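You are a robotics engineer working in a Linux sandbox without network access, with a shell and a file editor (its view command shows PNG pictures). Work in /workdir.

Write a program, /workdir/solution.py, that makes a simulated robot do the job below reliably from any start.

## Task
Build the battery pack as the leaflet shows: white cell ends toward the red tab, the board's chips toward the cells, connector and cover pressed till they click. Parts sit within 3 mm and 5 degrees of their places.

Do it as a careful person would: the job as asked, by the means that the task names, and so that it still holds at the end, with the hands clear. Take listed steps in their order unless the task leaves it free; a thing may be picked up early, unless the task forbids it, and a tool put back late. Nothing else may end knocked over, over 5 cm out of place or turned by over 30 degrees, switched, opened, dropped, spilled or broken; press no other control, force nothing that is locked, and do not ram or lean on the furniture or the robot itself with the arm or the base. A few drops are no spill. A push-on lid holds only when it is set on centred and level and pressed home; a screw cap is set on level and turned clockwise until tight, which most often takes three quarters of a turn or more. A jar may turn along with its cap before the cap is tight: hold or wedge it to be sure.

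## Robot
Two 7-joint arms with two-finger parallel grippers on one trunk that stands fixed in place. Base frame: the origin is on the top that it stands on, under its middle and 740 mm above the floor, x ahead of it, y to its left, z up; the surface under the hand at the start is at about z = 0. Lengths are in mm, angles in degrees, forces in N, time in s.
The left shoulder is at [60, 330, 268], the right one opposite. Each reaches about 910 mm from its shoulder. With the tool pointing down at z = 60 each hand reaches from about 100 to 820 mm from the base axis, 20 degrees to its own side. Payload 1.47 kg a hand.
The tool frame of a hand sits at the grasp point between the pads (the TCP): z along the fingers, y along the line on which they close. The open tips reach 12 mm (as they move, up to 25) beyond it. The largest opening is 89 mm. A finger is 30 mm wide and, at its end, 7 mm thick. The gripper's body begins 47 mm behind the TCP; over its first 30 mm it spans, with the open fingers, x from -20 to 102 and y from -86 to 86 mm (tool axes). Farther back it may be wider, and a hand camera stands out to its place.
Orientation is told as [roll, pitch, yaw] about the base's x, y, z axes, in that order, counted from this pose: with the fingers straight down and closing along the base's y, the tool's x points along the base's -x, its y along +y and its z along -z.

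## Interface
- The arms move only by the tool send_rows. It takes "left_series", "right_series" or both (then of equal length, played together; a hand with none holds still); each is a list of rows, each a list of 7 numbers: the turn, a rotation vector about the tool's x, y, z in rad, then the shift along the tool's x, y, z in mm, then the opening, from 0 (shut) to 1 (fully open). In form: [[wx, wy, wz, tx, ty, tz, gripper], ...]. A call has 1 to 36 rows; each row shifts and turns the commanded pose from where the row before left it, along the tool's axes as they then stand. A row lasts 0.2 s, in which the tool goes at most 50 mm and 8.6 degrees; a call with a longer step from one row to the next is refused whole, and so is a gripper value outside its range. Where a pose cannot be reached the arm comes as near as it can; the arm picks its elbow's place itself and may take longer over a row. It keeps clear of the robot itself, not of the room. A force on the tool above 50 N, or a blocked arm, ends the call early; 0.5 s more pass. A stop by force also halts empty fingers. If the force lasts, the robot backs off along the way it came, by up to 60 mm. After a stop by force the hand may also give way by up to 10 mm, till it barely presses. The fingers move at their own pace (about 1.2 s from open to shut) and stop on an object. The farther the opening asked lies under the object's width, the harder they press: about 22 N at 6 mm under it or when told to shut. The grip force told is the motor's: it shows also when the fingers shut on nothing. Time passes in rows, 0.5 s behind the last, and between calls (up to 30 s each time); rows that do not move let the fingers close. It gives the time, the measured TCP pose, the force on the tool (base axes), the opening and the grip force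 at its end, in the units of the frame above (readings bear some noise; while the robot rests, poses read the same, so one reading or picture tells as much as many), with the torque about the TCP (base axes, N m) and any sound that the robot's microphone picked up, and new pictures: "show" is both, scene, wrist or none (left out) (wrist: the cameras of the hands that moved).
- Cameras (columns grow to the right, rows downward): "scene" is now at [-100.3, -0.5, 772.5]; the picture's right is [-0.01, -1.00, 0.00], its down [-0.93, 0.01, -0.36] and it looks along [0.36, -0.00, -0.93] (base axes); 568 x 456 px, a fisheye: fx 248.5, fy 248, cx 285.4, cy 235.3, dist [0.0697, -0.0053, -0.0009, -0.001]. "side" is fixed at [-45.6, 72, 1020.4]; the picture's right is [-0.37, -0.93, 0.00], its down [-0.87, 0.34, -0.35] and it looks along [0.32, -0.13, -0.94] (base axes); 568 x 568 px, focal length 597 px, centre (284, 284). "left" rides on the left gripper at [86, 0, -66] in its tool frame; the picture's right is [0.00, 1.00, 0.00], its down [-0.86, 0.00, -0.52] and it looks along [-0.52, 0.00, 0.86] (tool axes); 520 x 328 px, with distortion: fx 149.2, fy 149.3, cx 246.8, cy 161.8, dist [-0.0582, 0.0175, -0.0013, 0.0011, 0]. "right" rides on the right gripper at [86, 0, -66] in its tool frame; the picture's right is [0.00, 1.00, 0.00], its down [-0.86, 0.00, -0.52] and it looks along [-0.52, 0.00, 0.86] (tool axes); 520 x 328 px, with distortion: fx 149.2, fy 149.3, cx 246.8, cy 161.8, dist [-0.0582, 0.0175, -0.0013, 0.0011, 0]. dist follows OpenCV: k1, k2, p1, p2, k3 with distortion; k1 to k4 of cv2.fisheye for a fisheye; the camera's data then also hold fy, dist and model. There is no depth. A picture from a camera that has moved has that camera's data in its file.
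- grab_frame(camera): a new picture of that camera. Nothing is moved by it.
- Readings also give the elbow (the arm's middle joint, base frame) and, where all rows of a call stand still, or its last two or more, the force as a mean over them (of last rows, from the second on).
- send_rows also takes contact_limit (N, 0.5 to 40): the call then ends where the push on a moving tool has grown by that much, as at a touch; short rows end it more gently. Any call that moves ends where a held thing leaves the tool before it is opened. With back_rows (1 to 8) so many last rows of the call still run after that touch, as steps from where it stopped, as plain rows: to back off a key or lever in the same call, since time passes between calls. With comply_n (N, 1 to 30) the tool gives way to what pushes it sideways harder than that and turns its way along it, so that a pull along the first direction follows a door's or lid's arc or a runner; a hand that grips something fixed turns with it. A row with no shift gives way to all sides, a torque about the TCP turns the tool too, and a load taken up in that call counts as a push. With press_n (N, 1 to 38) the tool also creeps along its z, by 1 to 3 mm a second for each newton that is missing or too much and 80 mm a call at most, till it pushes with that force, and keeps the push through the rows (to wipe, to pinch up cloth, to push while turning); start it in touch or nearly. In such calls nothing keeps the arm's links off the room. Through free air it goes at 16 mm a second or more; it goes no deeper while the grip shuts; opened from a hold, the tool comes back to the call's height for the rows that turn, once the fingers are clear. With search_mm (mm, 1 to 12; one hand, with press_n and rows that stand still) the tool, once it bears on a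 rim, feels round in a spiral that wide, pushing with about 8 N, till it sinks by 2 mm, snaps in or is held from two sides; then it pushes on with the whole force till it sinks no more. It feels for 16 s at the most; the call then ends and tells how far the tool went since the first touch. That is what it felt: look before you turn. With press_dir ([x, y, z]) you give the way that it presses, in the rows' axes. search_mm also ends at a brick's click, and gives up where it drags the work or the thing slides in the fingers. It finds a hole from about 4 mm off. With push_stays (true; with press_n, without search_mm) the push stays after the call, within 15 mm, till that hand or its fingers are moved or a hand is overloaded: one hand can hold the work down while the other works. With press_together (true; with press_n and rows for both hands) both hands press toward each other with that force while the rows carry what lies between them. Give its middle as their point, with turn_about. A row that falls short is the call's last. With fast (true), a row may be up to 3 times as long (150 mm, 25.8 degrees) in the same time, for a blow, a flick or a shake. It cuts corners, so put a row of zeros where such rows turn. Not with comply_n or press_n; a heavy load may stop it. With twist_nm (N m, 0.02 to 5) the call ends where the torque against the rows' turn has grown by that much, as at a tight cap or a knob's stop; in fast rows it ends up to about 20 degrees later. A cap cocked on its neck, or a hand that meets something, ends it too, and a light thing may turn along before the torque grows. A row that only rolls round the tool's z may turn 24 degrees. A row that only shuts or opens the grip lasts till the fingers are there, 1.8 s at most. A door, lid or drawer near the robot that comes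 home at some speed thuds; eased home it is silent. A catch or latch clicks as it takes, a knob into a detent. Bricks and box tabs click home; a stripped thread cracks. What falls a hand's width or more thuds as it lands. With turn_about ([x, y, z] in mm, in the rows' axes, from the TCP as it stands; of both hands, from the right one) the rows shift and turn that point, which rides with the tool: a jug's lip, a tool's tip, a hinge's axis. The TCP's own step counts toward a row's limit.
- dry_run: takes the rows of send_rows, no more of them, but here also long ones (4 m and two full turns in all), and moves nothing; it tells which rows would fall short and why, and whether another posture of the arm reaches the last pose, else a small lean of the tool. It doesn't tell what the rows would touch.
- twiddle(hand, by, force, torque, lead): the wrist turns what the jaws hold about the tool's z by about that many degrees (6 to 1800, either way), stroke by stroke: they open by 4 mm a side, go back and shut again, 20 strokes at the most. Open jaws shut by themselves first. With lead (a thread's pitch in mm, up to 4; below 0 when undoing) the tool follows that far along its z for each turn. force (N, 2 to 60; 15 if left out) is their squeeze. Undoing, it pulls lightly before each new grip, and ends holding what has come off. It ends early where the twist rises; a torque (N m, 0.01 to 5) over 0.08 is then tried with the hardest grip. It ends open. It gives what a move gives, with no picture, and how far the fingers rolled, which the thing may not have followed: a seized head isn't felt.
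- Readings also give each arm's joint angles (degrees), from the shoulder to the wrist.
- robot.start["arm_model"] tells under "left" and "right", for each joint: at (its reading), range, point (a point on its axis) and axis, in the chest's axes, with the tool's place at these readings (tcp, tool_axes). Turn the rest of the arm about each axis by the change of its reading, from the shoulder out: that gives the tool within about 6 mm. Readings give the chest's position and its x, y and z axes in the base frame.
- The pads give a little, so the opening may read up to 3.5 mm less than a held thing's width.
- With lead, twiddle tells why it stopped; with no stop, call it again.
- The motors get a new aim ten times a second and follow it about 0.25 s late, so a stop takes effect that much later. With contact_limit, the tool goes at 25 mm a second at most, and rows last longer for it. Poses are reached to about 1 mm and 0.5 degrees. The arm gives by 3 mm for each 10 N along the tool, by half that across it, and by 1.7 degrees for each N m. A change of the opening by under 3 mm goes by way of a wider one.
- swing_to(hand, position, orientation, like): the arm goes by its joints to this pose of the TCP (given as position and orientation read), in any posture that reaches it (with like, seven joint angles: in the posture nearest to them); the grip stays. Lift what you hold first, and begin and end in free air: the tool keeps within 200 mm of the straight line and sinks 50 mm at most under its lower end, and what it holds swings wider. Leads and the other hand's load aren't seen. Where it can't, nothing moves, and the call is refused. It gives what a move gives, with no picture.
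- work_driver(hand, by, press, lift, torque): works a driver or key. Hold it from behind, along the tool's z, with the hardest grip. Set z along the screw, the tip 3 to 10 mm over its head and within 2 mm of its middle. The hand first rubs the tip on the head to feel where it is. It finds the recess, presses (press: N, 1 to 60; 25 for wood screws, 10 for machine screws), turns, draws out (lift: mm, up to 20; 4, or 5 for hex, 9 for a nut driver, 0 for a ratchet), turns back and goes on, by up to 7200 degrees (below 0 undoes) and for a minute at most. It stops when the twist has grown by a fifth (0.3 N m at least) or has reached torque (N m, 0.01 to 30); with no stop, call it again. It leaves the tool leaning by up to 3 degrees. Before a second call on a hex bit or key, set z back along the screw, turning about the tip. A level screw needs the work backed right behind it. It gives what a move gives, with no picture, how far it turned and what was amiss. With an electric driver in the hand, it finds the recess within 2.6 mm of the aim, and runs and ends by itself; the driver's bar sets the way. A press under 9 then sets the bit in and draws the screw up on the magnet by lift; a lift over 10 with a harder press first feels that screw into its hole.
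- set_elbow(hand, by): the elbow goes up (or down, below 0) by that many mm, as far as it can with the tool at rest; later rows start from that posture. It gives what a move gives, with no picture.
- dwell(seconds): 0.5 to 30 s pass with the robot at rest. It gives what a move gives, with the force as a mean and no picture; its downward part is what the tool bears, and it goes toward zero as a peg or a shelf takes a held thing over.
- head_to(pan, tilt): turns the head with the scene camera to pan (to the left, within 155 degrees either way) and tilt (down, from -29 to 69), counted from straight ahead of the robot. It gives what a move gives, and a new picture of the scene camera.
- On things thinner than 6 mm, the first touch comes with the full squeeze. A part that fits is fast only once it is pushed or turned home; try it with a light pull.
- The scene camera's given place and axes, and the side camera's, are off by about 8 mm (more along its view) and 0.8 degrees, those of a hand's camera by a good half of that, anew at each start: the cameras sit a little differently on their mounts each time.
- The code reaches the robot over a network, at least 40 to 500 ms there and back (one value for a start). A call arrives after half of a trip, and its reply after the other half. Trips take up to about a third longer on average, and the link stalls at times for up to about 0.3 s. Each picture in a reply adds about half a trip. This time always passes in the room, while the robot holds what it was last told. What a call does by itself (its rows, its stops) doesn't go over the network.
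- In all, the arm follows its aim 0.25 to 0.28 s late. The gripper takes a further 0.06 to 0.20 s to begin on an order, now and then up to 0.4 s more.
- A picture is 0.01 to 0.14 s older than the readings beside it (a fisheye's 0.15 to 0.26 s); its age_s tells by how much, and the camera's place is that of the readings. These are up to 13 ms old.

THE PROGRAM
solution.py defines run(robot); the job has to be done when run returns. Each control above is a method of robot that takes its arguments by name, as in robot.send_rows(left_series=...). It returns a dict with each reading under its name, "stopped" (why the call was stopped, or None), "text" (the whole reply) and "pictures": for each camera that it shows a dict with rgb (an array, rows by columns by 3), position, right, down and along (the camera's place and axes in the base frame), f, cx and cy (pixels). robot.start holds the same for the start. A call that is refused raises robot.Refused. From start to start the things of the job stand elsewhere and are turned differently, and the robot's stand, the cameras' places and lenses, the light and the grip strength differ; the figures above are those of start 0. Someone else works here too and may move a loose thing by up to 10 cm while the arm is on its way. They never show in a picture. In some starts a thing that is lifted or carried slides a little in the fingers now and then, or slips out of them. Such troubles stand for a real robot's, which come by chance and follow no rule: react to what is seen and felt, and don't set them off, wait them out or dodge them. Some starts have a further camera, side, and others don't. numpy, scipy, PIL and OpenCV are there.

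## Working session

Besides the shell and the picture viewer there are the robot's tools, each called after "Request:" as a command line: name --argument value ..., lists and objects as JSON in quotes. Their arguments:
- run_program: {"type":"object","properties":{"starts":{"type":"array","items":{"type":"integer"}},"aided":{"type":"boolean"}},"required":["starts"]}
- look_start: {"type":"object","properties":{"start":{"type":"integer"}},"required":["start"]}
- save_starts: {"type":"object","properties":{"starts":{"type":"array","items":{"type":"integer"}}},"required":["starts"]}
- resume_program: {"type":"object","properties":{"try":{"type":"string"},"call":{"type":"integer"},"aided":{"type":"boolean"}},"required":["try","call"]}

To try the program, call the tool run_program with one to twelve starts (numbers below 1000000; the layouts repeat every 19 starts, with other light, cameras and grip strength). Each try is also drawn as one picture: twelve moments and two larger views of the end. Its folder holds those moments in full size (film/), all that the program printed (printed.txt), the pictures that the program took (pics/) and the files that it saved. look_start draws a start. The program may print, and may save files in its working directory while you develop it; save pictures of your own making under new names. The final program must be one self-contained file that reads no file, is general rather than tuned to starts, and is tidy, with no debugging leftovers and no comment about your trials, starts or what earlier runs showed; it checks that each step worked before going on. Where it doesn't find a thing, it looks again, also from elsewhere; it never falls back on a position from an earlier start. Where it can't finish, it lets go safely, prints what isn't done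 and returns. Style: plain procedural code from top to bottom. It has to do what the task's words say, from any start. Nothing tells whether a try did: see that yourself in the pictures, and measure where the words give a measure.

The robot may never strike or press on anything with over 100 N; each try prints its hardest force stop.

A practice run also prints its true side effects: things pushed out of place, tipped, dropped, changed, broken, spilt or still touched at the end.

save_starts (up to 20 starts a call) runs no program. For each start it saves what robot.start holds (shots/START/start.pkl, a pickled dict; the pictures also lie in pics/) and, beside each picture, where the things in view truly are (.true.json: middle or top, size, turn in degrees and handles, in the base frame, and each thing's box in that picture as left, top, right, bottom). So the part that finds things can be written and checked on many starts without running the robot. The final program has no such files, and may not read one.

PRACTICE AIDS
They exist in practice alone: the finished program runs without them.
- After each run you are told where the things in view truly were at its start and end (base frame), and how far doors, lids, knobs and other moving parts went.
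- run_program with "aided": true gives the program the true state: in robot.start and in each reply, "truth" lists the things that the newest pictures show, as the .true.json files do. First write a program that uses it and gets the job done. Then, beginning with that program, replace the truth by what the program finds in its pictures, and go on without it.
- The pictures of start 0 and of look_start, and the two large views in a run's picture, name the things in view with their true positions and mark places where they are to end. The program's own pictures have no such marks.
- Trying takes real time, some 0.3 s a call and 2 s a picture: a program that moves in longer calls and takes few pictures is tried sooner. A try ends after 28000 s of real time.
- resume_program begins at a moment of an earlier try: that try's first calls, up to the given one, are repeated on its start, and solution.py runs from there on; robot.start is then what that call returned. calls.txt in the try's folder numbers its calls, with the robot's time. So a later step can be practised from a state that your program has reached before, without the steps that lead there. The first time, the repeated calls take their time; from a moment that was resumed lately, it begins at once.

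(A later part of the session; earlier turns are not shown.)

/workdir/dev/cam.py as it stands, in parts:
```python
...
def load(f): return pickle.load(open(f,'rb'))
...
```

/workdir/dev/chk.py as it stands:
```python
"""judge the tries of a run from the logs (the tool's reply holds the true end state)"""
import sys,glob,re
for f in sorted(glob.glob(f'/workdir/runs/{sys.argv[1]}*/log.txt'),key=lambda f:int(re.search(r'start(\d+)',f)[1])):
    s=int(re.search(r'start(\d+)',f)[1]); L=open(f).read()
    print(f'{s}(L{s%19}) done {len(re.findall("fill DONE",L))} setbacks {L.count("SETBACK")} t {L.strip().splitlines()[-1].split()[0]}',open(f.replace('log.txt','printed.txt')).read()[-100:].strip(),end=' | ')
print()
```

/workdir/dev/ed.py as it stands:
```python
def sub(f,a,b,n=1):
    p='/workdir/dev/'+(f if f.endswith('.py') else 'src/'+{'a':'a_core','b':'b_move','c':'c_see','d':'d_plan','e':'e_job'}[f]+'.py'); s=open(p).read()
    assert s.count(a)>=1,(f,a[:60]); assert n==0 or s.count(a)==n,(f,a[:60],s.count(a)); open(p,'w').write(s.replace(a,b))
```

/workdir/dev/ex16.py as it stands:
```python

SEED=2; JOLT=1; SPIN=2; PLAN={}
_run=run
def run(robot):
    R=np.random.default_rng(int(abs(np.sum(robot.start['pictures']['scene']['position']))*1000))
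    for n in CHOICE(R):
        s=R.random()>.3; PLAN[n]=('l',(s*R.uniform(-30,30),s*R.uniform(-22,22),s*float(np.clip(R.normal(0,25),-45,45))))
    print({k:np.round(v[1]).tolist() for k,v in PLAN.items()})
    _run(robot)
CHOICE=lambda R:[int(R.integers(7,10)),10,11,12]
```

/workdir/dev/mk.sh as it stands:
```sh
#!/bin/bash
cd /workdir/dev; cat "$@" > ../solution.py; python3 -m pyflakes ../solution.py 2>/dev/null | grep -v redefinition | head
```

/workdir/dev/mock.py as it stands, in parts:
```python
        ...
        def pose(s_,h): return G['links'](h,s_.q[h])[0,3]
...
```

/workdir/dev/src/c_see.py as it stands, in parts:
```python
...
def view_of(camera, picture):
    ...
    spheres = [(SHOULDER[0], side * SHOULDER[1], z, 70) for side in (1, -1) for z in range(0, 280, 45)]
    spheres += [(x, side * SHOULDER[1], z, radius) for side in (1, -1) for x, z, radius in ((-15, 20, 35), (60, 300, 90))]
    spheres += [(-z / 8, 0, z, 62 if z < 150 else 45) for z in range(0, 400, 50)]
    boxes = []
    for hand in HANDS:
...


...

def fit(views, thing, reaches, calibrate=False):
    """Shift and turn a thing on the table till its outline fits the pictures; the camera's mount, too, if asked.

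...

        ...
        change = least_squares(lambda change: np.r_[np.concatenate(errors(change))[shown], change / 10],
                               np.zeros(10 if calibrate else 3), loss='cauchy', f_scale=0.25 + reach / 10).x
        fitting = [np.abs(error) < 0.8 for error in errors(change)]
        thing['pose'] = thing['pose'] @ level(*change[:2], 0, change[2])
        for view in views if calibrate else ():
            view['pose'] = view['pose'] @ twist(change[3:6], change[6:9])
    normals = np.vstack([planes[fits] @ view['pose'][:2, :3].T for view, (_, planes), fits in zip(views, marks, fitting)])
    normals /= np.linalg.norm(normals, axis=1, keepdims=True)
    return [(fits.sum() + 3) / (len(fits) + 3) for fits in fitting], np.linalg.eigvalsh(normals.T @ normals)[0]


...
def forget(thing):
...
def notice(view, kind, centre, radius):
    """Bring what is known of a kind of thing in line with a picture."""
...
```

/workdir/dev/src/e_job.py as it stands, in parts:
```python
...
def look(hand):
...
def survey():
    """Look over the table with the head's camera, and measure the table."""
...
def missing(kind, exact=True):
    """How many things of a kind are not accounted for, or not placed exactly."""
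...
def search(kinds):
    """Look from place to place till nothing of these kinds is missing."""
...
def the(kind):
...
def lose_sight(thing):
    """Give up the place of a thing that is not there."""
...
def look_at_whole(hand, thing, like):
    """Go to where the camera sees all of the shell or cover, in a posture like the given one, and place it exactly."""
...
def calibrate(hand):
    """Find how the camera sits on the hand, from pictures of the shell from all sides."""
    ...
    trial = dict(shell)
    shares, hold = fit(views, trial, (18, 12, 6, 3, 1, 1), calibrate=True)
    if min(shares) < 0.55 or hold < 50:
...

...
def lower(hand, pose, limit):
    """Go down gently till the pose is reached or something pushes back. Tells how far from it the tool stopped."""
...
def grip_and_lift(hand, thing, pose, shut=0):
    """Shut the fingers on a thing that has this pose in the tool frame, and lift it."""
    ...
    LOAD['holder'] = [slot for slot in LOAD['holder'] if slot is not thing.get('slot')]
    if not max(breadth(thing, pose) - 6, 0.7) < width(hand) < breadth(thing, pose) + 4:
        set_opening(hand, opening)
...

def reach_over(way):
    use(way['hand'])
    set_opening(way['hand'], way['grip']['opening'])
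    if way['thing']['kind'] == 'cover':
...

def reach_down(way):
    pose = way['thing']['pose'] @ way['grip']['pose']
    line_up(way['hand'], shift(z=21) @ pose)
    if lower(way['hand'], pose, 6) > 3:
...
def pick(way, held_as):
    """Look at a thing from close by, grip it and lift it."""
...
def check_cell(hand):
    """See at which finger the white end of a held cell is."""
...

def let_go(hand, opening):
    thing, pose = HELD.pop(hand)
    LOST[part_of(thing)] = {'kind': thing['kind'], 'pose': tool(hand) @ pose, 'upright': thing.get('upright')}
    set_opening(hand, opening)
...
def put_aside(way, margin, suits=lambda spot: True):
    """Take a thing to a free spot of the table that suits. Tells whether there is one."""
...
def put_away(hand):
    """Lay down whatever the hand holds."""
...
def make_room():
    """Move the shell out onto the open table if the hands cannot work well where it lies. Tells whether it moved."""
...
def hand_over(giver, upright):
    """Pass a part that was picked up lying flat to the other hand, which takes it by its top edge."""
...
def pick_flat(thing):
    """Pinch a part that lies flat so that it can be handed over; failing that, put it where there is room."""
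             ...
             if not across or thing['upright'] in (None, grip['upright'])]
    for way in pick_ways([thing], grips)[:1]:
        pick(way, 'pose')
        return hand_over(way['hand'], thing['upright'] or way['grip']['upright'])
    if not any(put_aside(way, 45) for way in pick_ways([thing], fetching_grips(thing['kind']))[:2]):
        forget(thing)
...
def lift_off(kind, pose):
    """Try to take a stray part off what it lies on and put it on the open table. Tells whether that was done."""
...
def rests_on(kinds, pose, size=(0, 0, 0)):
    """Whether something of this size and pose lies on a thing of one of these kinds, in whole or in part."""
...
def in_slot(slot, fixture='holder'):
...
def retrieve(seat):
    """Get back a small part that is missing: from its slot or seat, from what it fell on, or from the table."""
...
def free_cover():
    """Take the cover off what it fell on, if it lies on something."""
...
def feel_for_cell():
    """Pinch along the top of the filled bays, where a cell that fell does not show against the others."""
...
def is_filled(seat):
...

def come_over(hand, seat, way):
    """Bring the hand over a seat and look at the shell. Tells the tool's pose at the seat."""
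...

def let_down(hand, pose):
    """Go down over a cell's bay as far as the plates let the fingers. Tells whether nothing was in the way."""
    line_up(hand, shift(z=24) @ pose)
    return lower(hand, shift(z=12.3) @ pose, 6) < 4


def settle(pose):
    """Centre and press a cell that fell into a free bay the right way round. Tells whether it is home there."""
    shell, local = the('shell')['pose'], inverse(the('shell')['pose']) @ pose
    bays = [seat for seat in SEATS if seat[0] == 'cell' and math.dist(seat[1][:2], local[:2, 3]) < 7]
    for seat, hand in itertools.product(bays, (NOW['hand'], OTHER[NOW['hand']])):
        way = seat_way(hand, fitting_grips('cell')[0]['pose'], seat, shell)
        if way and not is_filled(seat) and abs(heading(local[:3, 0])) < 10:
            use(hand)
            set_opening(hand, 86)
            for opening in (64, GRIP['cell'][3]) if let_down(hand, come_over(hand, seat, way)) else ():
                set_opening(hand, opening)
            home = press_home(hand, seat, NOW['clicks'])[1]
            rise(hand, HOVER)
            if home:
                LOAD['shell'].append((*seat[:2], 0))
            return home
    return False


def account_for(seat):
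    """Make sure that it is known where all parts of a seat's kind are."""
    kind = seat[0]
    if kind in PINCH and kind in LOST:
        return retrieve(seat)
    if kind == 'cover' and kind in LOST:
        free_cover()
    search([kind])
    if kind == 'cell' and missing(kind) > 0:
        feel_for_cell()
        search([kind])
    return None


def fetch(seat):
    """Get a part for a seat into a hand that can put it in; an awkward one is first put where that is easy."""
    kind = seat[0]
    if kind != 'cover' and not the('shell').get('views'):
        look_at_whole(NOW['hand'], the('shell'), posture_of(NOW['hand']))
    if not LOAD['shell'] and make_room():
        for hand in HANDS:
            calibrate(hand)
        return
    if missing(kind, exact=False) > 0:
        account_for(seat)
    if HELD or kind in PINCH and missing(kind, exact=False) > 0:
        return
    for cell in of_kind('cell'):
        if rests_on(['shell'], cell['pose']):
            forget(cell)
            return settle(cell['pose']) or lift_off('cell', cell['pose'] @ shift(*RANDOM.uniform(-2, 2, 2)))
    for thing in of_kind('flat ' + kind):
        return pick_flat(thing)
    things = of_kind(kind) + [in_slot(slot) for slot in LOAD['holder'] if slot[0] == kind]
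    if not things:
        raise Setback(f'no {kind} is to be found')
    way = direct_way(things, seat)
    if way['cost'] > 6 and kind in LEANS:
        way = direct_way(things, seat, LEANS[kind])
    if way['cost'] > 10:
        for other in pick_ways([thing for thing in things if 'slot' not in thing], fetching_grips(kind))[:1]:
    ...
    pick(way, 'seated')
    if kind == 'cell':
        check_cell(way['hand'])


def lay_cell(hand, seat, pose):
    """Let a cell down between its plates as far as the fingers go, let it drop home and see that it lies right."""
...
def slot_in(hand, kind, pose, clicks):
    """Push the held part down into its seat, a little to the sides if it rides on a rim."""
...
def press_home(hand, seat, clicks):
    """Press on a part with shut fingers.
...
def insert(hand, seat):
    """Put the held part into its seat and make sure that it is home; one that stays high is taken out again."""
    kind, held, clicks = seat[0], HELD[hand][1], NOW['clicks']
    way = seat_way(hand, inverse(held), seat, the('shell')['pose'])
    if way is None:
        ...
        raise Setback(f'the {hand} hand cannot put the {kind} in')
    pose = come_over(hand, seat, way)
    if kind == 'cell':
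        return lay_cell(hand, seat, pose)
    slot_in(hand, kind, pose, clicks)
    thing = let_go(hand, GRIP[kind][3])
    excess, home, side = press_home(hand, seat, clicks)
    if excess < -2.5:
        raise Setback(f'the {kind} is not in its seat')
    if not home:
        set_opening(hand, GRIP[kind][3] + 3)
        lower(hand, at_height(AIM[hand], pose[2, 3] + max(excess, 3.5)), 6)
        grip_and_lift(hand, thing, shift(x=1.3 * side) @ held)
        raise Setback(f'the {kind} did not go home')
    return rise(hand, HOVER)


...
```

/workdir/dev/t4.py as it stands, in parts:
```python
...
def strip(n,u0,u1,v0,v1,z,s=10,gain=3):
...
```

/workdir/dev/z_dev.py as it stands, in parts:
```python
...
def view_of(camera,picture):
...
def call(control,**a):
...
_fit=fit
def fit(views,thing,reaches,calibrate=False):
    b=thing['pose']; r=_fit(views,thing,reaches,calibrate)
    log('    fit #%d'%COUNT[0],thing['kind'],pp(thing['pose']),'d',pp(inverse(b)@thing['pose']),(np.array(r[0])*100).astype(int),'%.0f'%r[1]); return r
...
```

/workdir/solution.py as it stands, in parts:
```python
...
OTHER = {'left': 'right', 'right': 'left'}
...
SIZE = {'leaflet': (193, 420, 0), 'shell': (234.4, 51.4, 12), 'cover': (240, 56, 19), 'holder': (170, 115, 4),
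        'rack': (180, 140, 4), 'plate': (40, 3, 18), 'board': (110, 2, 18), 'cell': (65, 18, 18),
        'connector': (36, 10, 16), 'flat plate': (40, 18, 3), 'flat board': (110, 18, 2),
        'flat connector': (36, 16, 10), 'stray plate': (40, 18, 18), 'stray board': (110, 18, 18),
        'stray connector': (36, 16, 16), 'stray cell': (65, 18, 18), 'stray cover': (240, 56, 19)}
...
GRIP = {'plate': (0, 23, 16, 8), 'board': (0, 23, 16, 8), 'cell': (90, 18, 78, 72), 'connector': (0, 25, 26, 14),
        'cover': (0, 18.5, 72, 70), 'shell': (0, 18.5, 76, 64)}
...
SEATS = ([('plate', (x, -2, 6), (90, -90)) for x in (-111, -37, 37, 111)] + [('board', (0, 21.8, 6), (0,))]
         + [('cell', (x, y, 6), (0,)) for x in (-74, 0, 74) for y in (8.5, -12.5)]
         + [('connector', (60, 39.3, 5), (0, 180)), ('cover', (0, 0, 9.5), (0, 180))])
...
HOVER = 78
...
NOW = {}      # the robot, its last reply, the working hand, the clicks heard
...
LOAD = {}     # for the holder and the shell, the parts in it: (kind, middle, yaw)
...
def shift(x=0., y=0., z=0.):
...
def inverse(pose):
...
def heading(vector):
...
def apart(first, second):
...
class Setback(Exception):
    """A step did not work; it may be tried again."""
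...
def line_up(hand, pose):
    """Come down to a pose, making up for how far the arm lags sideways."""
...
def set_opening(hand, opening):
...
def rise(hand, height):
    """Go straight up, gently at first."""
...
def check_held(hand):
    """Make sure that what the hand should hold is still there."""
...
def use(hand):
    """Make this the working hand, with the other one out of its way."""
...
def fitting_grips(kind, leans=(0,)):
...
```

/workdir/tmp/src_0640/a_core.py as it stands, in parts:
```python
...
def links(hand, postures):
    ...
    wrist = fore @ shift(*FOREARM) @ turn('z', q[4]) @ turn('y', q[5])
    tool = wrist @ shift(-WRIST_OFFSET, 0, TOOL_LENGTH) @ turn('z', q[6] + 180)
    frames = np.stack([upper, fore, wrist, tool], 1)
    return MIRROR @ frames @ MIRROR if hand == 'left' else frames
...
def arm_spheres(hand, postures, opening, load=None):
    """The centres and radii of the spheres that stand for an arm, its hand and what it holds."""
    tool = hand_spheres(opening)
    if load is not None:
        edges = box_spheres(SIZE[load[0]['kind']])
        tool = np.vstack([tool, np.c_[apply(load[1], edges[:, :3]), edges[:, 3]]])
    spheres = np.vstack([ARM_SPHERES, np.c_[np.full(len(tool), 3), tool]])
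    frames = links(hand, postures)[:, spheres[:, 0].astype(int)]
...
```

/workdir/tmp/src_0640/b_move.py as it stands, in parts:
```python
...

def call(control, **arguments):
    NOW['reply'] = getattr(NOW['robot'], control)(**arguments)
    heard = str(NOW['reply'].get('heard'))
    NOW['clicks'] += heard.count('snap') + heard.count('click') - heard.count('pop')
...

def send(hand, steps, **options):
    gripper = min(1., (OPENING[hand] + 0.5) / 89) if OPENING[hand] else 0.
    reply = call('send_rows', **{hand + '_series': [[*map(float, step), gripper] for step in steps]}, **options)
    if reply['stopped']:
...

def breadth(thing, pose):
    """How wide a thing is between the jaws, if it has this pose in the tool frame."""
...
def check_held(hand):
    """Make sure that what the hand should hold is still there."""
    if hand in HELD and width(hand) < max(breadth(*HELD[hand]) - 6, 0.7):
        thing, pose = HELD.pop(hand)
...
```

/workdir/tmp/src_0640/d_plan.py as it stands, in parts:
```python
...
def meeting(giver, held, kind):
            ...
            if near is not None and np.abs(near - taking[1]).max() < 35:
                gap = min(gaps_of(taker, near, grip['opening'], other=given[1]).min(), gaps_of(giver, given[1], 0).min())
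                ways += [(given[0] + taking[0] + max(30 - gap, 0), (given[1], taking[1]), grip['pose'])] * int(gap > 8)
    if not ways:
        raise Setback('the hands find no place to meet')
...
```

```bash
cd /workdir/dev; cat > e1.py <<'E'
from ed import sub
s=open('src/e_job.py').read()
def cut(name,nxt):
    global s
    a=s.index('def %s('%name); b=s.index('def %s('%nxt); t=s[a:b]; s=s[:a]+s[b:]; return t
def before(name,text):
    global s
    a=s.index('def %s('%name); s=s[:a]+text+s[a:]
cut('let_down','settle'); cut('settle','account_for'); cut('lay_cell','slot_in')
account=cut('account_for','fetch'); fetch=cut('fetch','slot_in')
before('insert','''def let_down(hand, pose):
    """Go down over a cell's bay as far as the plates let the fingers. Tells whether nothing was in the way."""
    line_up(hand, shift(z=24) @ pose)
    return lower(hand, shift(z=12.3) @ pose, 6) < 4


def cell_is_home(hand, seat):
    """Press on a cell in its bay and look at it. Tells whether it lies all the way down and the right way round."""
    down = press_home(hand, seat, NOW['clicks'])[1]
    rise(hand, HOVER)
    set_opening(hand, GRIP['cell'][2])
    home = the('shell')['pose'] @ shift(*seat[1])
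    cell = {'kind': 'cell', 'pose': home}
    return down and track([look(hand)], cell, (4, 1)) and apart(cell['pose'], home) < 3.5


def lay_cell(hand, seat, pose):
    """Let the held cell down between its plates and let it drop home."""
    if not let_down(hand, pose):
        raise Setback('something is in the way of the cell')
    check_held(hand)
    let_go(hand, GRIP['cell'][3])
    if not cell_is_home(hand, seat):
        raise Setback('the cell did not drop into its bay')


def settle(pose):
    """Centre a cell that fell into a free bay the right way round. Tells whether it is home there."""
    shell, local = the('shell')['pose'], inverse(the('shell')['pose']) @ pose
    bays = [seat for seat in SEATS if seat[0] == 'cell' and math.dist(seat[1][:2], local[:2, 3]) < 7]
    for seat, hand in itertools.product(bays, (NOW['hand'], OTHER[NOW['hand']])):
        way = seat_way(hand, fitting_grips('cell')[0]['pose'], seat, shell)
        if way and not is_filled(seat) and abs(heading(local[:3, 0])) < 10:
            use(hand)
            set_opening(hand, 86)
            if let_down(hand, come_over(hand, seat, way)):
                set_opening(hand, SIZE['cell'][0] - 1)
                set_opening(hand, GRIP['cell'][3])
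            home = cell_is_home(hand, seat)
            if home:
                LOAD['shell'].append((*seat[:2], 0))
            return home
    return False


''')
before('fill',account+fetch)
open('src/e_job.py','w').write(s)
E
python3 e1.py; cat > lint.py <<'E'
"""poor man's lint of the final file"""
import ast,sys,re,builtins
src=open('/workdir/solution.py').read(); T=ast.parse(src)
for i,l in enumerate(src.split('\n'),1):
    if len(l)>120 or l!=l.rstrip(): print('line',i,len(l),l.strip()[:60])
loads={n.id for n in ast.walk(T) if isinstance(n,ast.Name) and isinstance(n.ctx,ast.Load)}
top=set(dir(builtins))
for n in T.body:
    names=[n.name] if isinstance(n,(ast.FunctionDef,ast.ClassDef)) else [(a.asname or a.name) for a in n.names] if isinstance(n,(ast.Import,ast.ImportFrom)) else [m.id for m in ast.walk(n) if isinstance(m,ast.Name) and isinstance(m.ctx,ast.Store)]
    top|=set(names)
    for x in names:
        if x not in loads and x!='run': print('unused',x)
funcs={n.name for n in T.body if isinstance(n,ast.FunctionDef)}
for f in T.body:
    if isinstance(f,ast.FunctionDef):
        st={m.id for m in ast.walk(f) if isinstance(m,ast.Name) and isinstance(m.ctx,ast.Store)}|{a.arg for a in ast.walk(f) if isinstance(a,ast.arg)}|{m.name for m in ast.walk(f) if isinstance(m,(ast.FunctionDef,ast.ExceptHandler)) and m is not f}
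        ld={m.id for m in ast.walk(f) if isinstance(m,ast.Name) and isinstance(m.ctx,ast.Load)}
        if st-ld-{'_',None}: print(f.name,'unused',st-ld-{'_',None})
        if ld-st-top: print(f.name,'UNDEFINED',ld-st-top)
        if st&funcs: print(f.name,'shadows',st&funcs)
        inner={id(r) for g in ast.walk(f) if isinstance(g,ast.FunctionDef) and g is not f for r in ast.walk(g)}
        R=[r for r in ast.walk(f) if isinstance(r,ast.Return) and id(r) not in inner]
        val=[r for r in R if r.value is not None]
        if val and (len(val)<len(R) or not isinstance(f.body[-1],(ast.Return,ast.Raise))): print(f.name,'mixed returns')
        if not ast.get_docstring(f) and len(f.body)>3: print(f.name,'no doc')
E
./mk.sh src/*.py; python3 lint.py; grep -n "^def " src/e_job.py | sed 's/(.*//' | awk '{printf "%s ", $2}'
```

```text
line 607 122 spheres += [(x, side * SHOULDER[1], z, radius) for side in (
line 762 122 normals = np.vstack([planes[fits] @ view['pose'][:2, :3].T f
line 1082 121 gap = min(gaps_of(taker, near, grip['opening'], other=given[
links shadows {'tool'}
arm_spheres shadows {'tool'}
call no doc
send no doc
stencil shadows {'breadth'}
matches shadows {'breadth'}
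fit shadows {'calibrate'}
reach_over no doc
let_go no doc
pick_flat mixed returns
come_over unused {'seat'}
fetch mixed returns
run no doc
look survey look_down_on missing places_to_look search the lose_sight look_closely look_at_whole calibrate lower press grip_and_lift reach_over reach_down pick check_cell let_go spot_way set_down put_aside put_away make_room hand_over pick_flat look_from top_side inspect pointing_like shove lift_off strays rests_on in_slot retrieve free_cover feel_for_cell is_filled come_over slot_in press_home let_down cell_is_home lay_cell settle insert account_for fetch fill persist park_both prepare run 
```

```bash
cd /workdir/dev; cat > e1.py <<'E'
from ed import sub
sub('c','''    spheres += [(x, side * SHOULDER[1], z, radius) for side in (1, -1) for x, z, radius in ((-15, 20, 35), (60, 300, 90))]
''','''    spheres += [(x, side * SHOULDER[1], z, radius) for side in (1, -1)
                for x, z, radius in ((-15, 20, 35), (60, 300, 90))]
''')
sub('c','''    normals = np.vstack([planes[fits] @ view['pose'][:2, :3].T for view, (_, planes), fits in zip(views, marks, fitting)])
''','''    normals = np.vstack([planes[fits] @ view['pose'][:2, :3].T
                         for view, (_, planes), fits in zip(views, marks, fitting)])
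''')
sub('d','''                gap = min(gaps_of(taker, near, grip['opening'], other=given[1]).min(), gaps_of(giver, given[1], 0).min())
                ways += [(given[0] + taking[0] + max(30 - gap, 0), (given[1], taking[1]), grip['pose'])] * int(gap > 8)
''','''                gap = np.min([gaps_of(taker, near, grip['opening'], other=given[1]), gaps_of(giver, given[1], 0)])
                if gap > 8:
                    ways.append((given[0] + taking[0] + max(30 - gap, 0), (given[1], taking[1]), grip['pose']))
''')
sub('a','''    tool = wrist @ shift(-WRIST_OFFSET, 0, TOOL_LENGTH) @ turn('z', q[6] + 180)
    frames = np.stack([upper, fore, wrist, tool], 1)''','''    tcp = wrist @ shift(-WRIST_OFFSET, 0, TOOL_LENGTH) @ turn('z', q[6] + 180)
    frames = np.stack([upper, fore, wrist, tcp], 1)''')
sub('a','''    tool = hand_spheres(opening)
    if load is not None:
        edges = box_spheres(SIZE[load[0]['kind']])
        tool = np.vstack([tool, np.c_[apply(load[1], edges[:, :3]), edges[:, 3]]])
    spheres = np.vstack([ARM_SPHERES, np.c_[np.full(len(tool), 3), tool]])''','''    carried = hand_spheres(opening)
    if load is not None:
        edges = box_spheres(SIZE[load[0]['kind']])
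        carried = np.vstack([carried, np.c_[apply(load[1], edges[:, :3]), edges[:, 3]]])
    spheres = np.vstack([ARM_SPHERES, np.c_[np.full(len(carried), 3), carried]])''')
sub('b','''def breadth(thing, pose):''','''def grip_width(thing, pose):''')
sub('b','''max(breadth(*HELD[hand]) - 6, 0.7)''','''max(grip_width(*HELD[hand]) - 6, 0.7)''')
sub('e','''max(breadth(thing, pose) - 6, 0.7) < width(hand) < breadth(thing, pose) + 4''','''max(grip_width(thing, pose) - 6, 0.7) < width(hand) < grip_width(thing, pose) + 4''')
sub('c','''reaches, calibrate=False):''','''reaches, with_mount=False):''')
sub('c','''np.zeros(10 if calibrate else 3)''','''np.zeros(10 if with_mount else 3)''')
sub('c','''views if calibrate else''','''views if with_mount else''')
sub('e','''1, 1), calibrate=True)''','''1, 1), with_mount=True)''')
sub('z_dev.py','''def fit(views,thing,reaches,calibrate=False):
    b=thing['pose']; r=_fit(views,thing,reaches,calibrate)''','''def fit(views,thing,reaches,with_mount=False):
    b=thing['pose']; r=_fit(views,thing,reaches,with_mount)''')
sub('b','''def call(control, **arguments):
''','''def call(control, **arguments):
    """Use one of the robot's controls, keep its reply and count the clicks that were heard."""
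''')
sub('b','''def send(hand, steps, **options):
''','''def send(hand, steps, **options):
    """Send rows of turns and shifts, with the opening last asked for."""
''')
sub('e','''def reach_over(way):
''','''def reach_over(way):
    """Bring the hand over a thing, opened for its grip."""
''')
sub('e','''def reach_down(way):
''','''def reach_down(way):
    """Go down from there to the grip, the last of the way by touch."""
''')
sub('e','''def let_go(hand, opening):
''','''def let_go(hand, opening):
    """Open the fingers. Tells what they held, with its pose."""
''')
sub('e','''    for way in pick_ways([thing], grips)[:1]:
        pick(way, 'pose')
        return hand_over(way['hand'], thing['upright'] or way['grip']['upright'])
    if not any(''','''    ways = pick_ways([thing], grips)
    if ways:
        pick(ways[0], 'pose')
        hand_over(ways[0]['hand'], thing['upright'] or ways[0]['grip']['upright'])
    elif not any(''')
sub('e','''def come_over(hand, seat, way):''','''def come_over(hand, way):''')
sub('e','''let_down(hand, come_over(hand, seat, way))''','''let_down(hand, come_over(hand, way))''')
sub('e','''    pose = come_over(hand, seat, way)
    if kind == 'cell':
        return lay_cell(hand, seat, pose)
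    slot_in(hand, kind, pose, clicks)
    thing = let_go(hand, GRIP[kind][3])
    excess, home, side = press_home(hand, seat, clicks)
    if excess < -2.5:
        raise Setback(f'the {kind} is not in its seat')
    if not home:
        set_opening(hand, GRIP[kind][3] + 3)
        lower(hand, at_height(AIM[hand], pose[2, 3] + max(excess, 3.5)), 6)
        grip_and_lift(hand, thing, shift(x=1.3 * side) @ held)
        raise Setback(f'the {kind} did not go home')
    return rise(hand, HOVER)
''','''    if kind == 'cell':
        lay_cell(hand, seat, come_over(hand, way))
    else:
        push_in(hand, seat, come_over(hand, way))
''')
sub('e','''    """Put the held part into its seat and make sure that it is home; one that stays high is taken out again."""
    kind, held, clicks = seat[0], HELD[hand][1], NOW['clicks']
    way = seat_way(hand, inverse(held), seat''','''    """Put the held part into its seat and make sure that it is home."""
    kind = seat[0]
    way = seat_way(hand, inverse(HELD[hand][1]), seat''')
sub('e','''def let_down(hand, pose):''','''def push_in(hand, seat, pose):
    """Slot the held part in and press it home; one that stays high or does not click is taken out again."""
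    kind, held, clicks = seat[0], HELD[hand][1], NOW['clicks']
    slot_in(hand, kind, pose, clicks)
    thing = let_go(hand, GRIP[kind][3])
    excess, home, side = press_home(hand, seat, clicks)
    if excess < -2.5:
        raise Setback(f'the {kind} is not in its seat')
    if not home:
        set_opening(hand, GRIP[kind][3] + 3)
        lower(hand, at_height(AIM[hand], pose[2, 3] + max(excess, 3.5)), 6)
        grip_and_lift(hand, thing, shift(x=1.3 * side) @ held)
        raise Setback(f'the {kind} did not go home')
    rise(hand, HOVER)


def let_down(hand, pose):''')
s=open('src/e_job.py').read()
s=s[:s.index('def account_for(')]+'''def account_for(seat):
    """Make sure that it is known where all parts of a seat's kind are."""
    kind = seat[0]
    if kind in PINCH and kind in LOST:
        retrieve(seat)
        return
    if kind == 'cover' and kind in LOST:
        free_cover()
    search([kind])
    if kind == 'cell' and missing(kind) > 0:
        feel_for_cell()
        search([kind])


def pick_for(seat):
    """Pick a part up with a hand that can put it in its seat; an awkward one is only put where that is easy."""
    kind = seat[0]
    things = of_kind(kind) + [in_slot(slot) for slot in LOAD['holder'] if slot[0] == kind]
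    if not things:
        raise Setback(f'no {kind} is to be found')
    way = direct_way(things, seat)
    if way['cost'] > 6 and kind in LEANS:
        way = direct_way(things, seat, LEANS[kind])
    if way['cost'] > 10:
        for other in pick_ways([thing for thing in things if 'slot' not in thing], fetching_grips(kind))[:1]:
            if other['cost'] < way['cost'] - 4 and put_aside(
                    other, 40, lambda spot: direct_way([{'kind': kind, 'pose': spot}], seat)['cost'] < 6):
                return
    if way['seat cost'] > 6 and make_room():
        return
    if way['cost'] == math.inf:
        BARRED.clear()
        lose_sight(the('holder') if 'slot' in things[0] else things[0])
    pick(way, 'seated')
    if kind == 'cell':
        check_cell(way['hand'])


def fetch(seat):
    """Do the next thing that is needed to get a part for a seat into a hand."""
    kind = seat[0]
    if kind != 'cover' and not the('shell').get('views'):
        look_at_whole(NOW['hand'], the('shell'), posture_of(NOW['hand']))
    if not LOAD['shell'] and make_room():
        for hand in HANDS:
            calibrate(hand)
    if missing(kind, exact=False) > 0:
        account_for(seat)
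    if HELD or kind in PINCH and missing(kind, exact=False) > 0:
        return
    fallen = [cell for cell in of_kind('cell') if rests_on(['shell'], cell['pose'])]
    if fallen:
        forget(fallen[0])
        if not settle(fallen[0]['pose']):
            lift_off('cell', fallen[0]['pose'] @ shift(*RANDOM.uniform(-2, 2, 2)))
    elif of_kind('flat ' + kind):
        pick_flat(the('flat ' + kind))
    else:
        pick_for(seat)


def fill(seat):
    """Fill one seat."""
    for _ in range(8):
        hand = next(iter(HELD), None)
        if hand is None:
            fetch(seat)
        elif HELD[hand][0]['kind'] == seat[0]:
            insert(hand, seat)
            LOAD['shell'].append((*seat[:2], seat[2][0]))
        else:
            put_away(hand)
        if is_filled(seat):
            BARRED.clear()
            return
    raise Setback(f'no {seat[0]} came to hand')


def persist(step, *arguments):
    """Do a step, and again after each setback; a part that keeps failing is laid down and taken anew."""
    for attempt in range(20):
        try:
            for hand in HANDS if attempt else ():
                rise(hand, HOVER)
                check_held(hand)
            if attempt % 4 == 3 and HELD:
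                put_away(next(iter(HELD)))
            return step(*arguments)
        except (Setback, NOW['robot'].Refused) as setback:
            reason = setback
    raise Failure(str(reason))


def withdraw():
    """Lay down what is still held and take both hands away from the work."""
    for hand in HANDS:
        rise(hand, HOVER)
        if hand in HELD:
            put_away(hand)
        park(hand)


def prepare():
    """Find out how the room and the things stand, and how the cameras sit."""
    survey()
    for hand in HANDS:
        view_of(hand, NOW['robot'].start['pictures'][hand])
    persist(withdraw)
    view = survey()
    for kind in FIXTURES:
        notice(view, kind, (0, 0), 1000)
    LOST['shell'] = the('shell')
    search(['shell'])
    views = [view for hand in HANDS for view in persist(calibrate, hand)]
    for leaflet in of_kind('leaflet'):
        track(views, leaflet, (32, 16, 8, 4, 1), least=0)
    for thing in THINGS:
        thing['rough'] = thing['kind'] not in ('shell', 'leaflet')
    search(LOOSE)


def run(robot):
    """Build the pack, seat by seat."""
    NOW.update(robot=robot, reply=robot.start, hand='right', clicks=0)
    LOAD.update(holder=list(SLOTS), shell=[])
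    for hand in HANDS:
        AIM[hand], OPENING[hand] = tool(hand), 88.5
    try:
        prepare()
        for seat in SEATS:
            if not is_filled(seat):
                persist(fill, seat)
    except Failure as failure:
        print(f'Stopped: {failure}. Not built in:', ', '.join(seat[0] for seat in SEATS if not is_filled(seat)))
    try:
        persist(withdraw)
    except Failure as failure:
        print(f'The hands are not put away: {failure}.')
'''
open('src/e_job.py','w').write(s)
E
python3 e1.py; ./mk.sh src/*.py; python3 lint.py; grep -n "park_both\|come_over\|breadth(" src/*.py z_*.py
```

```text
src/e_job.py:451:def come_over(hand, way):
src/e_job.py:551:            if let_down(hand, come_over(hand, way)):
src/e_job.py:569:        lay_cell(hand, seat, come_over(hand, way))
src/e_job.py:571:        push_in(hand, seat, come_over(hand, way))
```

```bash
cd /workdir/dev; cat > e1.py <<'E'
from ed import sub
sub('e','''    if kind != 'cover' and not the('shell').get('views'):
        look_at_whole(NOW['hand'], the('shell'), posture_of(NOW['hand']))
    if not LOAD['shell'] and make_room():
        for hand in HANDS:
            calibrate(hand)
''','''    if not LOAD['shell'] and make_room():
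        for hand in HANDS:
            calibrate(hand)
    if kind != 'cover' and not the('shell').get('views'):
        look_at_whole(NOW['hand'], the('shell'), posture_of(NOW['hand']))
''')
E
python3 e1.py; sed -i 's/^CHOICE=.*/CHOICE=lambda R:[4]/' ex16.py; cat > z_stop.py <<'E'

_fill2=fill
def fill(seat):
    if len(LOAD['shell'])>=5: raise Failure('test ends')
    _fill2(seat)
E
./mk.sh src/*.py z_dev.py z_truth.py ex16.py z_slip.py z_stop.py
```

```text
(no output)
```

Request:
run_program --starts '[228,229,231,232,233]' --aided true

```text
start 228: the program ran to its end; ended at 619 s after 337 calls; force stops 0; side effects: none; picture: runs/039_start228/film.png
truly, at the start (base frame, mm): battery shell middle [148.0, -144.0, 6.0], turned 6.0 degrees; battery cell middle [495.0, 131.0, 9.0], turned 122.0 degrees; battery cell middle [368.0, -108.0, 9.0], turned -176.0 degrees; battery cell middle [173.0, 16.0, 9.0], turned 141.0 degrees; battery cell middle [254.0, 53.0, 9.0], turned 57.0 degrees; battery cell middle [320.0, -15.0, 9.0], turned 100.0 degrees; battery cell middle [539.0, 158.0, 9.0], turned 167.0 degrees; contact plate middle [346.0, -334.0, 13.0], turned -97.0 degrees; contact plate middle [341.0, -373.0, 13.0], turned -97.0 degrees; contact plate middle [336.0, -413.0, 13.0], turned -97.0 degrees; contact plate middle [331.0, -453.0, 13.0], turned -97.0 degrees; protection board middle [403.0, -401.0, 13.0], turned -97.0 degrees; connector block middle [381.0, -246.0, 8.0], turned 38.0 degrees; battery cover middle [465.0, -108.0, 10.0], turned -90.0 degrees; leaflet middle [610.0, -89.0, 133.0], turned -91.0 degrees; slotted plate holder middle [364.0, -396.0, 5.0], turned -97.0 degrees
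truly, at the end (base frame, mm): battery shell middle [216.0, -153.0, 6.0], turned -40.0 degrees; battery cell middle [495.0, 131.0, 9.0], turned 122.0 degrees; battery cell middle [368.0, -108.0, 9.0], turned -176.0 degrees; battery cell middle [173.0, 16.0, 9.0], turned 141.0 degrees; battery cell middle [254.0, 53.0, 9.0], turned 57.0 degrees; battery cell middle [249.0, -29.0, 9.0], turned 32.0 degrees; battery cell middle [539.0, 158.0, 9.0], turned 167.0 degrees; contact plate middle [229.0, -181.0, 12.0], turned -40.0 degrees; contact plate middle [172.0, -134.0, 12.0], turned -40.0 degrees; contact plate middle [286.0, -229.0, 12.0], turned -40.0 degrees; contact plate middle [116.0, -87.0, 12.0], turned -39.0 degrees; protection board middle [216.0, -140.0, 12.0], turned -40.0 degrees; connector block middle [381.0, -246.0, 8.0], turned 38.0 degrees; battery cover middle [465.0, -108.0, 10.0], turned -90.0 degrees
{4: [-12.0, -5.0, -22.0]}
Stopped: test ends. Not built in: cell, cell, cell, cell, cell, cell, connector, cover

start 229: the program ran to its end; ended at 1 s after 1 calls; force stops 0; side effects: none; picture: runs/039_start229/film.png
truly, at the start (base frame, mm): battery shell middle [304.0, -126.0, 6.0], turned -99.0 degrees; battery cell middle [112.0, 15.0, 9.0], turned -136.0 degrees; battery cell middle [196.0, 256.0, 9.0], turned 138.0 degrees; battery cell middle [402.0, 320.0, 9.0], turned 152.0 degrees; battery cell middle [161.0, 142.0, 9.0], turned -149.0 degrees; battery cell middle [436.0, 32.0, 9.0], turned 170.0 degrees; battery cell middle [468.0, 118.0, 9.0], turned 101.0 degrees; contact plate middle [359.0, -307.0, 13.0], turned -95.0 degrees; contact plate middle [356.0, -347.0, 13.0], turned -95.0 degrees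; contact plate middle [353.0, -387.0, 13.0], turned -95.0 degrees; contact plate middle [350.0, -427.0, 13.0], turned -95.0 degrees; protection board middle [419.0, -372.0, 13.0], turned -95.0 degrees; connector block middle [232.0, -399.0, 8.0], turned -148.0 degrees; battery cover middle [431.0, -138.0, 10.0], turned -93.0 degrees; leaflet middle [579.0, -108.0, 133.0], turned -90.0 degrees; ribbed cell holder middle [341.0, 159.0, 4.0], turned -92.0 degrees
truly, at the end (base frame, mm): battery shell middle [304.0, -126.0, 6.0], turned -99.0 degrees; battery cell middle [112.0, 15.0, 9.0], turned -136.0 degrees; battery cell middle [196.0, 256.0, 9.0], turned 138.0 degrees; battery cell middle [402.0, 320.0, 9.0], turned 152.0 degrees; battery cell middle [161.0, 142.0, 9.0], turned -149.0 degrees; battery cell middle [436.0, 32.0, 9.0], turned 170.0 degrees; battery cell middle [468.0, 118.0, 9.0], turned 101.0 degrees; contact plate middle [359.0, -307.0, 13.0], turned -95.0 degrees; contact plate middle [356.0, -347.0, 13.0], turned -95.0 degrees; contact plate middle [353.0, -387.0, 13.0], turned -95.0 degrees; contact plate middle [350.0, -427.0, 13.0], turned -95.0 degrees; protection board middle [419.0, -372.0, 13.0], turned -95.0 degrees; connector block middle [232.0, -399.0, 8.0], turned -148.0 degrees; battery cover middle [431.0, -138.0, 10.0], turned -93.0 degrees; leaflet middle [579.0, -108.0, 133.0], turned -90.0 degrees; ribbed cell holder middle [341.0, 159.0, 4.0], turned -92.0 degrees
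{4: [-15.0, -13.0, 23.0]}
Stopped: the right arm finds no way. Not built in: plate, plate, plate, plate, board, cell, cell, cell, cell, cell, cell, connector, cover
The hands are not put away: the right arm finds no way.

start 231: the program ran to its end; ended at 368 s after 203 calls; force stops 0; side effects: none; picture: runs/039_start231/film.png
truly, at the start (base frame, mm): battery shell middle [373.0, 4.0, 6.0], turned -94.0 degrees; battery cell middle [376.0, 186.0, 9.0], turned 174.0 degrees; battery cell middle [238.0, 154.0, 9.0], turned -108.0 degrees; battery cell middle [634.0, 348.0, 9.0], turned 134.0 degrees; battery cell middle [400.0, 433.0, 9.0], turned 55.0 degrees; battery cell middle [295.0, 37.0, 9.0], turned 83.0 degrees; battery cell middle [528.0, 318.0, 9.0], turned -172.0 degrees; contact plate middle [287.0, -195.0, 13.0], turned -108.0 degrees; contact plate middle [275.0, -233.0, 13.0], turned -108.0 degrees; contact plate middle [262.0, -271.0, 13.0], turned -108.0 degrees; contact plate middle [250.0, -309.0, 13.0], turned -108.0 degrees; protection board middle [330.0, -272.0, 13.0], turned -108.0 degrees; connector block middle [539.0, -229.0, 8.0], turned -50.0 degrees; battery cover middle [470.0, 42.0, 10.0], turned -92.0 degrees; ribbed cell holder middle [370.0, 302.0, 4.0], turned -90.0 degrees; leaflet middle [618.0, 31.0, 133.0], turned -91.0 degrees
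truly, at the end (base frame, mm): battery shell middle [374.0, 3.0, 6.0], turned -93.0 degrees; battery cell middle [376.0, 186.0, 9.0], turned 174.0 degrees; battery cell middle [238.0, 154.0, 9.0], turned -108.0 degrees; battery cell middle [634.0, 348.0, 9.0], turned 134.0 degrees; battery cell middle [400.0, 433.0, 9.0], turned 55.0 degrees; battery cell middle [295.0, 37.0, 9.0], turned 83.0 degrees; battery cell middle [528.0, 318.0, 9.0], turned -172.0 degrees; contact plate middle [367.0, 123.0, 12.0], turned -93.0 degrees; contact plate middle [359.0, -24.0, 12.0], turned 87.0 degrees; contact plate middle [364.0, 49.0, 12.0], turned 87.0 degrees; contact plate middle [355.0, -98.0, 12.0], turned 87.0 degrees; protection board middle [385.0, 11.0, 12.0], turned -93.0 degrees; connector block middle [539.0, -229.0, 8.0], turned -50.0 degrees; battery cover middle [470.0, 42.0, 10.0], turned -92.0 degrees
{4: [0.0, 0.0, -0.0]}
Stopped: test ends. Not built in: cell, cell, cell, cell, cell, cell, connector, cover

start 232: the program ran to its end; ended at 1173 s after 676 calls; force stops 0; side effects: none; picture: runs/039_start232/film.png
truly, at the start (base frame, mm): battery shell middle [352.0, 16.0, 6.0], turned -95.0 degrees; battery cell middle [154.0, 198.0, 9.0], turned -122.0 degrees; battery cell middle [229.0, 140.0, 9.0], turned 91.0 degrees; battery cell middle [503.0, 311.0, 9.0], turned -170.0 degrees; battery cell middle [486.0, 163.0, 9.0], turned -138.0 degrees; battery cell middle [254.0, 22.0, 9.0], turned 8.0 degrees; battery cell middle [418.0, 207.0, 13.0], turned -90.0 degrees; contact plate middle [257.0, -245.0, 13.0], turned -97.0 degrees; contact plate middle [252.0, -285.0, 13.0], turned -97.0 degrees; contact plate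 middle [247.0, -325.0, 13.0], turned -97.0 degrees; contact plate middle [242.0, -364.0, 13.0], turned -97.0 degrees; protection board middle [314.0, -313.0, 13.0], turned -97.0 degrees; connector block middle [189.0, -94.0, 8.0], turned 109.0 degrees; battery cover middle [472.0, -11.0, 10.0], turned -93.0 degrees; ribbed cell holder middle [370.0, 252.0, 4.0], turned -90.0 degrees; leaflet middle [629.0, -8.0, 133.0], turned -90.0 degrees
truly, at the end (base frame, mm): battery shell middle [355.0, 14.0, 6.0], turned -92.0 degrees; battery cell middle [154.0, 198.0, 9.0], turned -122.0 degrees; battery cell middle [229.0, 140.0, 9.0], turned 91.0 degrees; battery cell middle [503.0, 311.0, 9.0], turned -170.0 degrees; battery cell middle [486.0, 163.0, 9.0], turned -138.0 degrees; battery cell middle [254.0, 22.0, 9.0], turned 8.0 degrees; battery cell middle [418.0, 207.0, 13.0], turned -90.0 degrees; contact plate middle [346.0, 134.0, 12.0], turned -92.0 degrees; contact plate middle [344.0, 60.0, 12.0], turned -92.0 degrees; contact plate middle [341.0, -14.0, 12.0], turned 88.0 degrees; contact plate middle [338.0, -88.0, 12.0], turned -92.0 degrees; protection board middle [372.0, -69.0, 12.0], turned -88.0 degrees; connector block middle [189.0, -94.0, 8.0], turned 109.0 degrees; battery cover middle [472.0, -11.0, 10.0], turned -93.0 degrees
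{4: [21.0, 3.0, 1.0]}
Stopped: the board is not where it was last seen. Not built in: board, cell, cell, cell, cell, cell, cell, connector, cover

start 233: the program ran to its end; ended at 595 s after 278 calls; force stops 0; side effects: none; picture: runs/039_start233/film.png
truly, at the start (base frame, mm): battery shell middle [265.0, -27.0, 6.0], turned -93.0 degrees; battery cell middle [166.0, 116.0, 9.0], turned -50.0 degrees; battery cell middle [384.0, 279.0, 9.0], turned -34.0 degrees; battery cell middle [309.0, 347.0, 12.0], turned 51.0 degrees; battery cell middle [164.0, 0.0, 9.0], turned 61.0 degrees; battery cell middle [76.0, 182.0, 9.0], turned 75.0 degrees; battery cell middle [15.0, 159.0, 9.0], turned 81.0 degrees; contact plate middle [248.0, -239.0, 13.0], turned -88.0 degrees; contact plate middle [249.0, -279.0, 13.0], turned -88.0 degrees; contact plate middle [251.0, -319.0, 13.0], turned -88.0 degrees; contact plate middle [252.0, -359.0, 13.0], turned -88.0 degrees; protection board middle [315.0, -297.0, 13.0], turned -88.0 degrees; connector block middle [18.0, -118.0, 8.0], turned -145.0 degrees; battery cover middle [356.0, -18.0, 10.0], turned -89.0 degrees; leaflet middle [516.0, -32.0, 133.0], turned -88.0 degrees; ribbed cell holder middle [270.0, 252.0, 4.0], turned -90.0 degrees
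truly, at the end (base frame, mm): battery shell middle [266.0, -27.0, 6.0], turned -93.0 degrees; battery cell middle [166.0, 116.0, 9.0], turned -50.0 degrees; battery cell middle [384.0, 279.0, 9.0], turned -34.0 degrees; battery cell middle [309.0, 347.0, 12.0], turned 51.0 degrees; battery cell middle [164.0, 0.0, 9.0], turned 61.0 degrees; battery cell middle [76.0, 182.0, 9.0], turned 75.0 degrees; battery cell middle [15.0, 159.0, 9.0], turned 81.0 degrees; contact plate middle [259.0, 92.0, 12.0], turned 87.0 degrees; contact plate middle [256.0, 19.0, 12.0], turned 87.0 degrees; contact plate middle [252.0, -55.0, 12.0], turned 88.0 degrees; contact plate middle [249.0, -128.0, 12.0], turned 87.0 degrees; protection board middle [266.0, -28.0, 22.0], turned -82.0 degrees; connector block middle [18.0, -118.0, 8.0], turned -145.0 degrees; battery cover middle [356.0, -18.0, 10.0], turned -89.0 degrees
{4: [14.0, -18.0, -10.0]}
Stopped: the board that got away cannot be had back. Not built in: board, cell, cell, cell, cell, cell, cell, connector, cover
```

```bash
cd /workdir/dev; python3 chk.py 039 | sed 's/t built in[^|]*//g'; for s in 228 229 231 232 233; do echo "== $s $(head -1 ../runs/039_start$s/printed.txt)"; grep -E "SLIP|TRUE|SETBACK|STOP|lift_off|settle|inspect|shove|set_down|meeting|DONE 5" ../runs/039_start$s/log.txt | cut -c1-130 | head -22; done
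```

```text
228(L0) done 5 setbacks 6 t 617.3 5.0, -22.0]}
Stopped: test ends. No| 229(L1) done 0 setbacks 40 t 1.2 l, cell, cell, cell, cell, connector, cover
The hands are not put away: the right arm finds no way. | 231(L3) done 5 setbacks 1 t 365.3 0.0, -0.0]}
Stopped: test ends. No| 232(L4) done 4 setbacks 50 t 1169.0 t where it was last seen. No| 233(L5) done 4 setbacks 3 t 590.5 away cannot be had back. No| 
== 228 {4: [-12.0, -5.0, -22.0]}
  70.2 SETBACK the left arm finds no way #16
 140.4 set_down (200.0 -160.0 24.5|-39.2)
 412.1 SLIP board (203.1 -136.1 77.7|161.9)
 412.1 SETBACK the board slipped from the hand #57
 414.8     TRUE #58 board [217.0, -133.0, 12.0] yaw 24.0 tilt 85 [0.0, 25.0]
 429.5 SETBACK the fingers did not get down to the board #59
 440.2     TRUE #60 board [217.0, -133.0, 12.0] yaw 25.0 tilt 85 [0.0, 25.0]
 455.4 set_down (342.0 -37.6 28.8|28.1)
 465.1 lift_off board (215.8 -134.7 13.0|28.0) True
 468.4     TRUE #61 board [301.0, -59.0, 1.0] yaw 28.0 tilt 90 [0.0, 2.0]
 474.2 inspect board (300.6 -59.7 1.0|28.0) -> [('flat board', '(300.5 -59.7 1.0|27.4)', 90)]
 489.1   STOP stopped in row 3 (right hand): the held thing left the tool; the commanded pose is now the measured one
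 490.2 SETBACK the board slipped from the hand #63
 493.4     TRUE #64 board [300.0, -59.0, 1.0] yaw 30.0 tilt 90 [0.0, 2.0]
 499.7 inspect board (298.0 -60.0 1.0|28.0) -> [('flat board', '(299.7 -59.3 1.0|29.3)', 90)]
 514.6   STOP stopped in row 2 (right hand): the held thing left the tool; the commanded pose is now the measured one
 514.6 SETBACK the board slipped from the hand #66
 519.0     TRUE #67 board [298.0, -59.0, 1.0] yaw 27.0 tilt 90 [0.0, 2.0]
 525.0 inspect board (297.1 -58.5 1.0|28.0) -> [('flat board', '(297.4 -59.4 1.0|26.3)', 90)]
 540.4 meeting right [ 73.7 -27.8  -2.4 158.7 -61.5  36.8 -33.1] [ 19.8 -13.4  -7.6 147.1  61.4  73.6 -41.6]
 543.2 SETBACK the board slipped from the hand #69
 546.4     TRUE #70 board [405.0, -61.0, 1.0] yaw 114.0 tilt 90 [0.0, 2.0]
== 229 {4: [-15.0, -13.0, 23.0]}
   1.2 SETBACK the right arm finds no way #3
   1.2 SETBACK the right arm finds no way #3
   1.2 SETBACK the right arm finds no way #3
   1.2 SETBACK the right arm finds no way #3
   1.2 SETBACK the right arm finds no way #3
   1.2 SETBACK the right arm finds no way #3
   1.2 SETBACK the right arm finds no way #3
   1.2 SETBACK the right arm finds no way #3
   1.2 SETBACK the right arm finds no way #3
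   1.2 SETBACK the right arm finds no way #3
   1.2 SETBACK the right arm finds no way #3
   1.2 SETBACK the right arm finds no way #3
   1.2 SETBACK the right arm finds no way #3
   1.2 SETBACK the right arm finds no way #3
   1.2 SETBACK the right arm finds no way #3
   1.2 SETBACK the right arm finds no way #3
   1.2 SETBACK the right arm finds no way #3
   1.2 SETBACK the right arm finds no way #3
   1.2 SETBACK the right arm finds no way #3
   1.2 SETBACK the right arm finds no way #3
   1.2 SETBACK the right arm finds no way #3
   1.2 SETBACK the right arm finds no way #3
== 231 {4: [0.0, 0.0, -0.0]}
 326.6 SLIP board (384.7 11.2 79.1|-93.2)
 326.6 SETBACK the board slipped from the hand #43
 330.6     TRUE #44 board [385.0, 13.0, 17.0] yaw -93.0 tilt 5 [3.0, 30.0]
 365.3 fill DONE 5 board
== 232 {4: [21.0, 3.0, 1.0]}
 297.5 SLIP board (366.0 2.0 78.7|84.3)
 297.5 SETBACK the board slipped from the hand #43
 301.1     TRUE #44 board [368.0, -1.0, 11.0] yaw -95.0 tilt 2 [0.0, 23.0]
 306.6 shove board(372.3 0.0 1.0|-96.0)
 319.5 lift_off board (372.3 0.0 1.0|-96.0) False
 322.1     TRUE #46 board [364.0, -36.0, 12.0] yaw -95.0 tilt 0 [3.0, 21.0]
 322.1 shove board(368.6 -34.2 1.0|-96.0)
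 322.1 lift_off board (368.6 -34.2 1.0|-96.0) False
 327.2 shove board(368.0 -28.1 1.0|-92.0)
 327.2 lift_off board (368.0 -28.1 1.0|-92.0) False
 332.1 shove board(372.5 -32.5 1.0|-96.0)
 344.9 lift_off board (372.5 -32.5 1.0|-96.0) False
 347.4     TRUE #49 board [360.0, -69.0, 12.0] yaw -95.0 tilt 3 [0.0, 23.0]
 362.2 SETBACK the board is not where it was last seen #49
 364.4 lift_off board (359.9 -71.3 1.0|-96.0) False
 378.0 SETBACK the board is not where it was last seen #50
 380.3 lift_off board (360.2 -82.7 1.0|-96.0) False
 394.0 SETBACK the board is not where it was last seen #51
 396.3 lift_off board (361.9 -76.4 1.0|-96.0) False
 414.5 SETBACK the board is not where it was last seen #52
 416.8 lift_off board (364.0 -71.2 1.0|-96.0) False
 439.3 SETBACK the board is not where it was last seen #54
== 233 {4: [14.0, -18.0, -10.0]}
 343.5 SLIP board (259.2 -32.1 78.1|-82.2)
 343.5 SETBACK the board slipped from the hand #42
 347.4     TRUE #43 board [266.0, -29.0, 22.0] yaw -82.0 tilt 90 [21.0, 23.0]
 353.6 shove board(264.6 -34.7 13.0|-84.0)
 353.6 lift_off board (264.6 -34.7 13.0|-84.0) False
 359.9 shove board(265.3 -28.8 13.0|-84.0)
 359.9 lift_off board (265.3 -28.8 13.0|-84.0) False
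 364.6 shove board(268.6 -36.2 13.0|-84.0)
 364.6 lift_off board (268.6 -36.2 13.0|-84.0) False
 369.5 shove board(269.3 -28.4 13.0|-84.0)
 369.5 lift_off board (269.3 -28.4 13.0|-84.0) False
 374.1 shove board(264.6 -34.7 13.0|-84.0)
 374.1 lift_off board (264.6 -34.7 13.0|-84.0) False
 378.8 shove board(265.4 -28.8 13.0|-84.0)
 378.8 lift_off board (265.4 -28.8 13.0|-84.0) False
 387.2 shove board(264.2 -36.0 13.0|-84.0)
 387.2 lift_off board (264.2 -36.0 13.0|-84.0) False
 400.1 shove board(257.8 -28.8 13.0|-80.0)
 400.1 lift_off board (257.8 -28.8 13.0|-80.0) False
 467.7 SETBACK the board is not where it was last seen #60
 477.5 shove board(260.2 -32.1 13.0|-84.0)
 477.5 lift_off board (260.2 -32.1 13.0|-84.0) False
```

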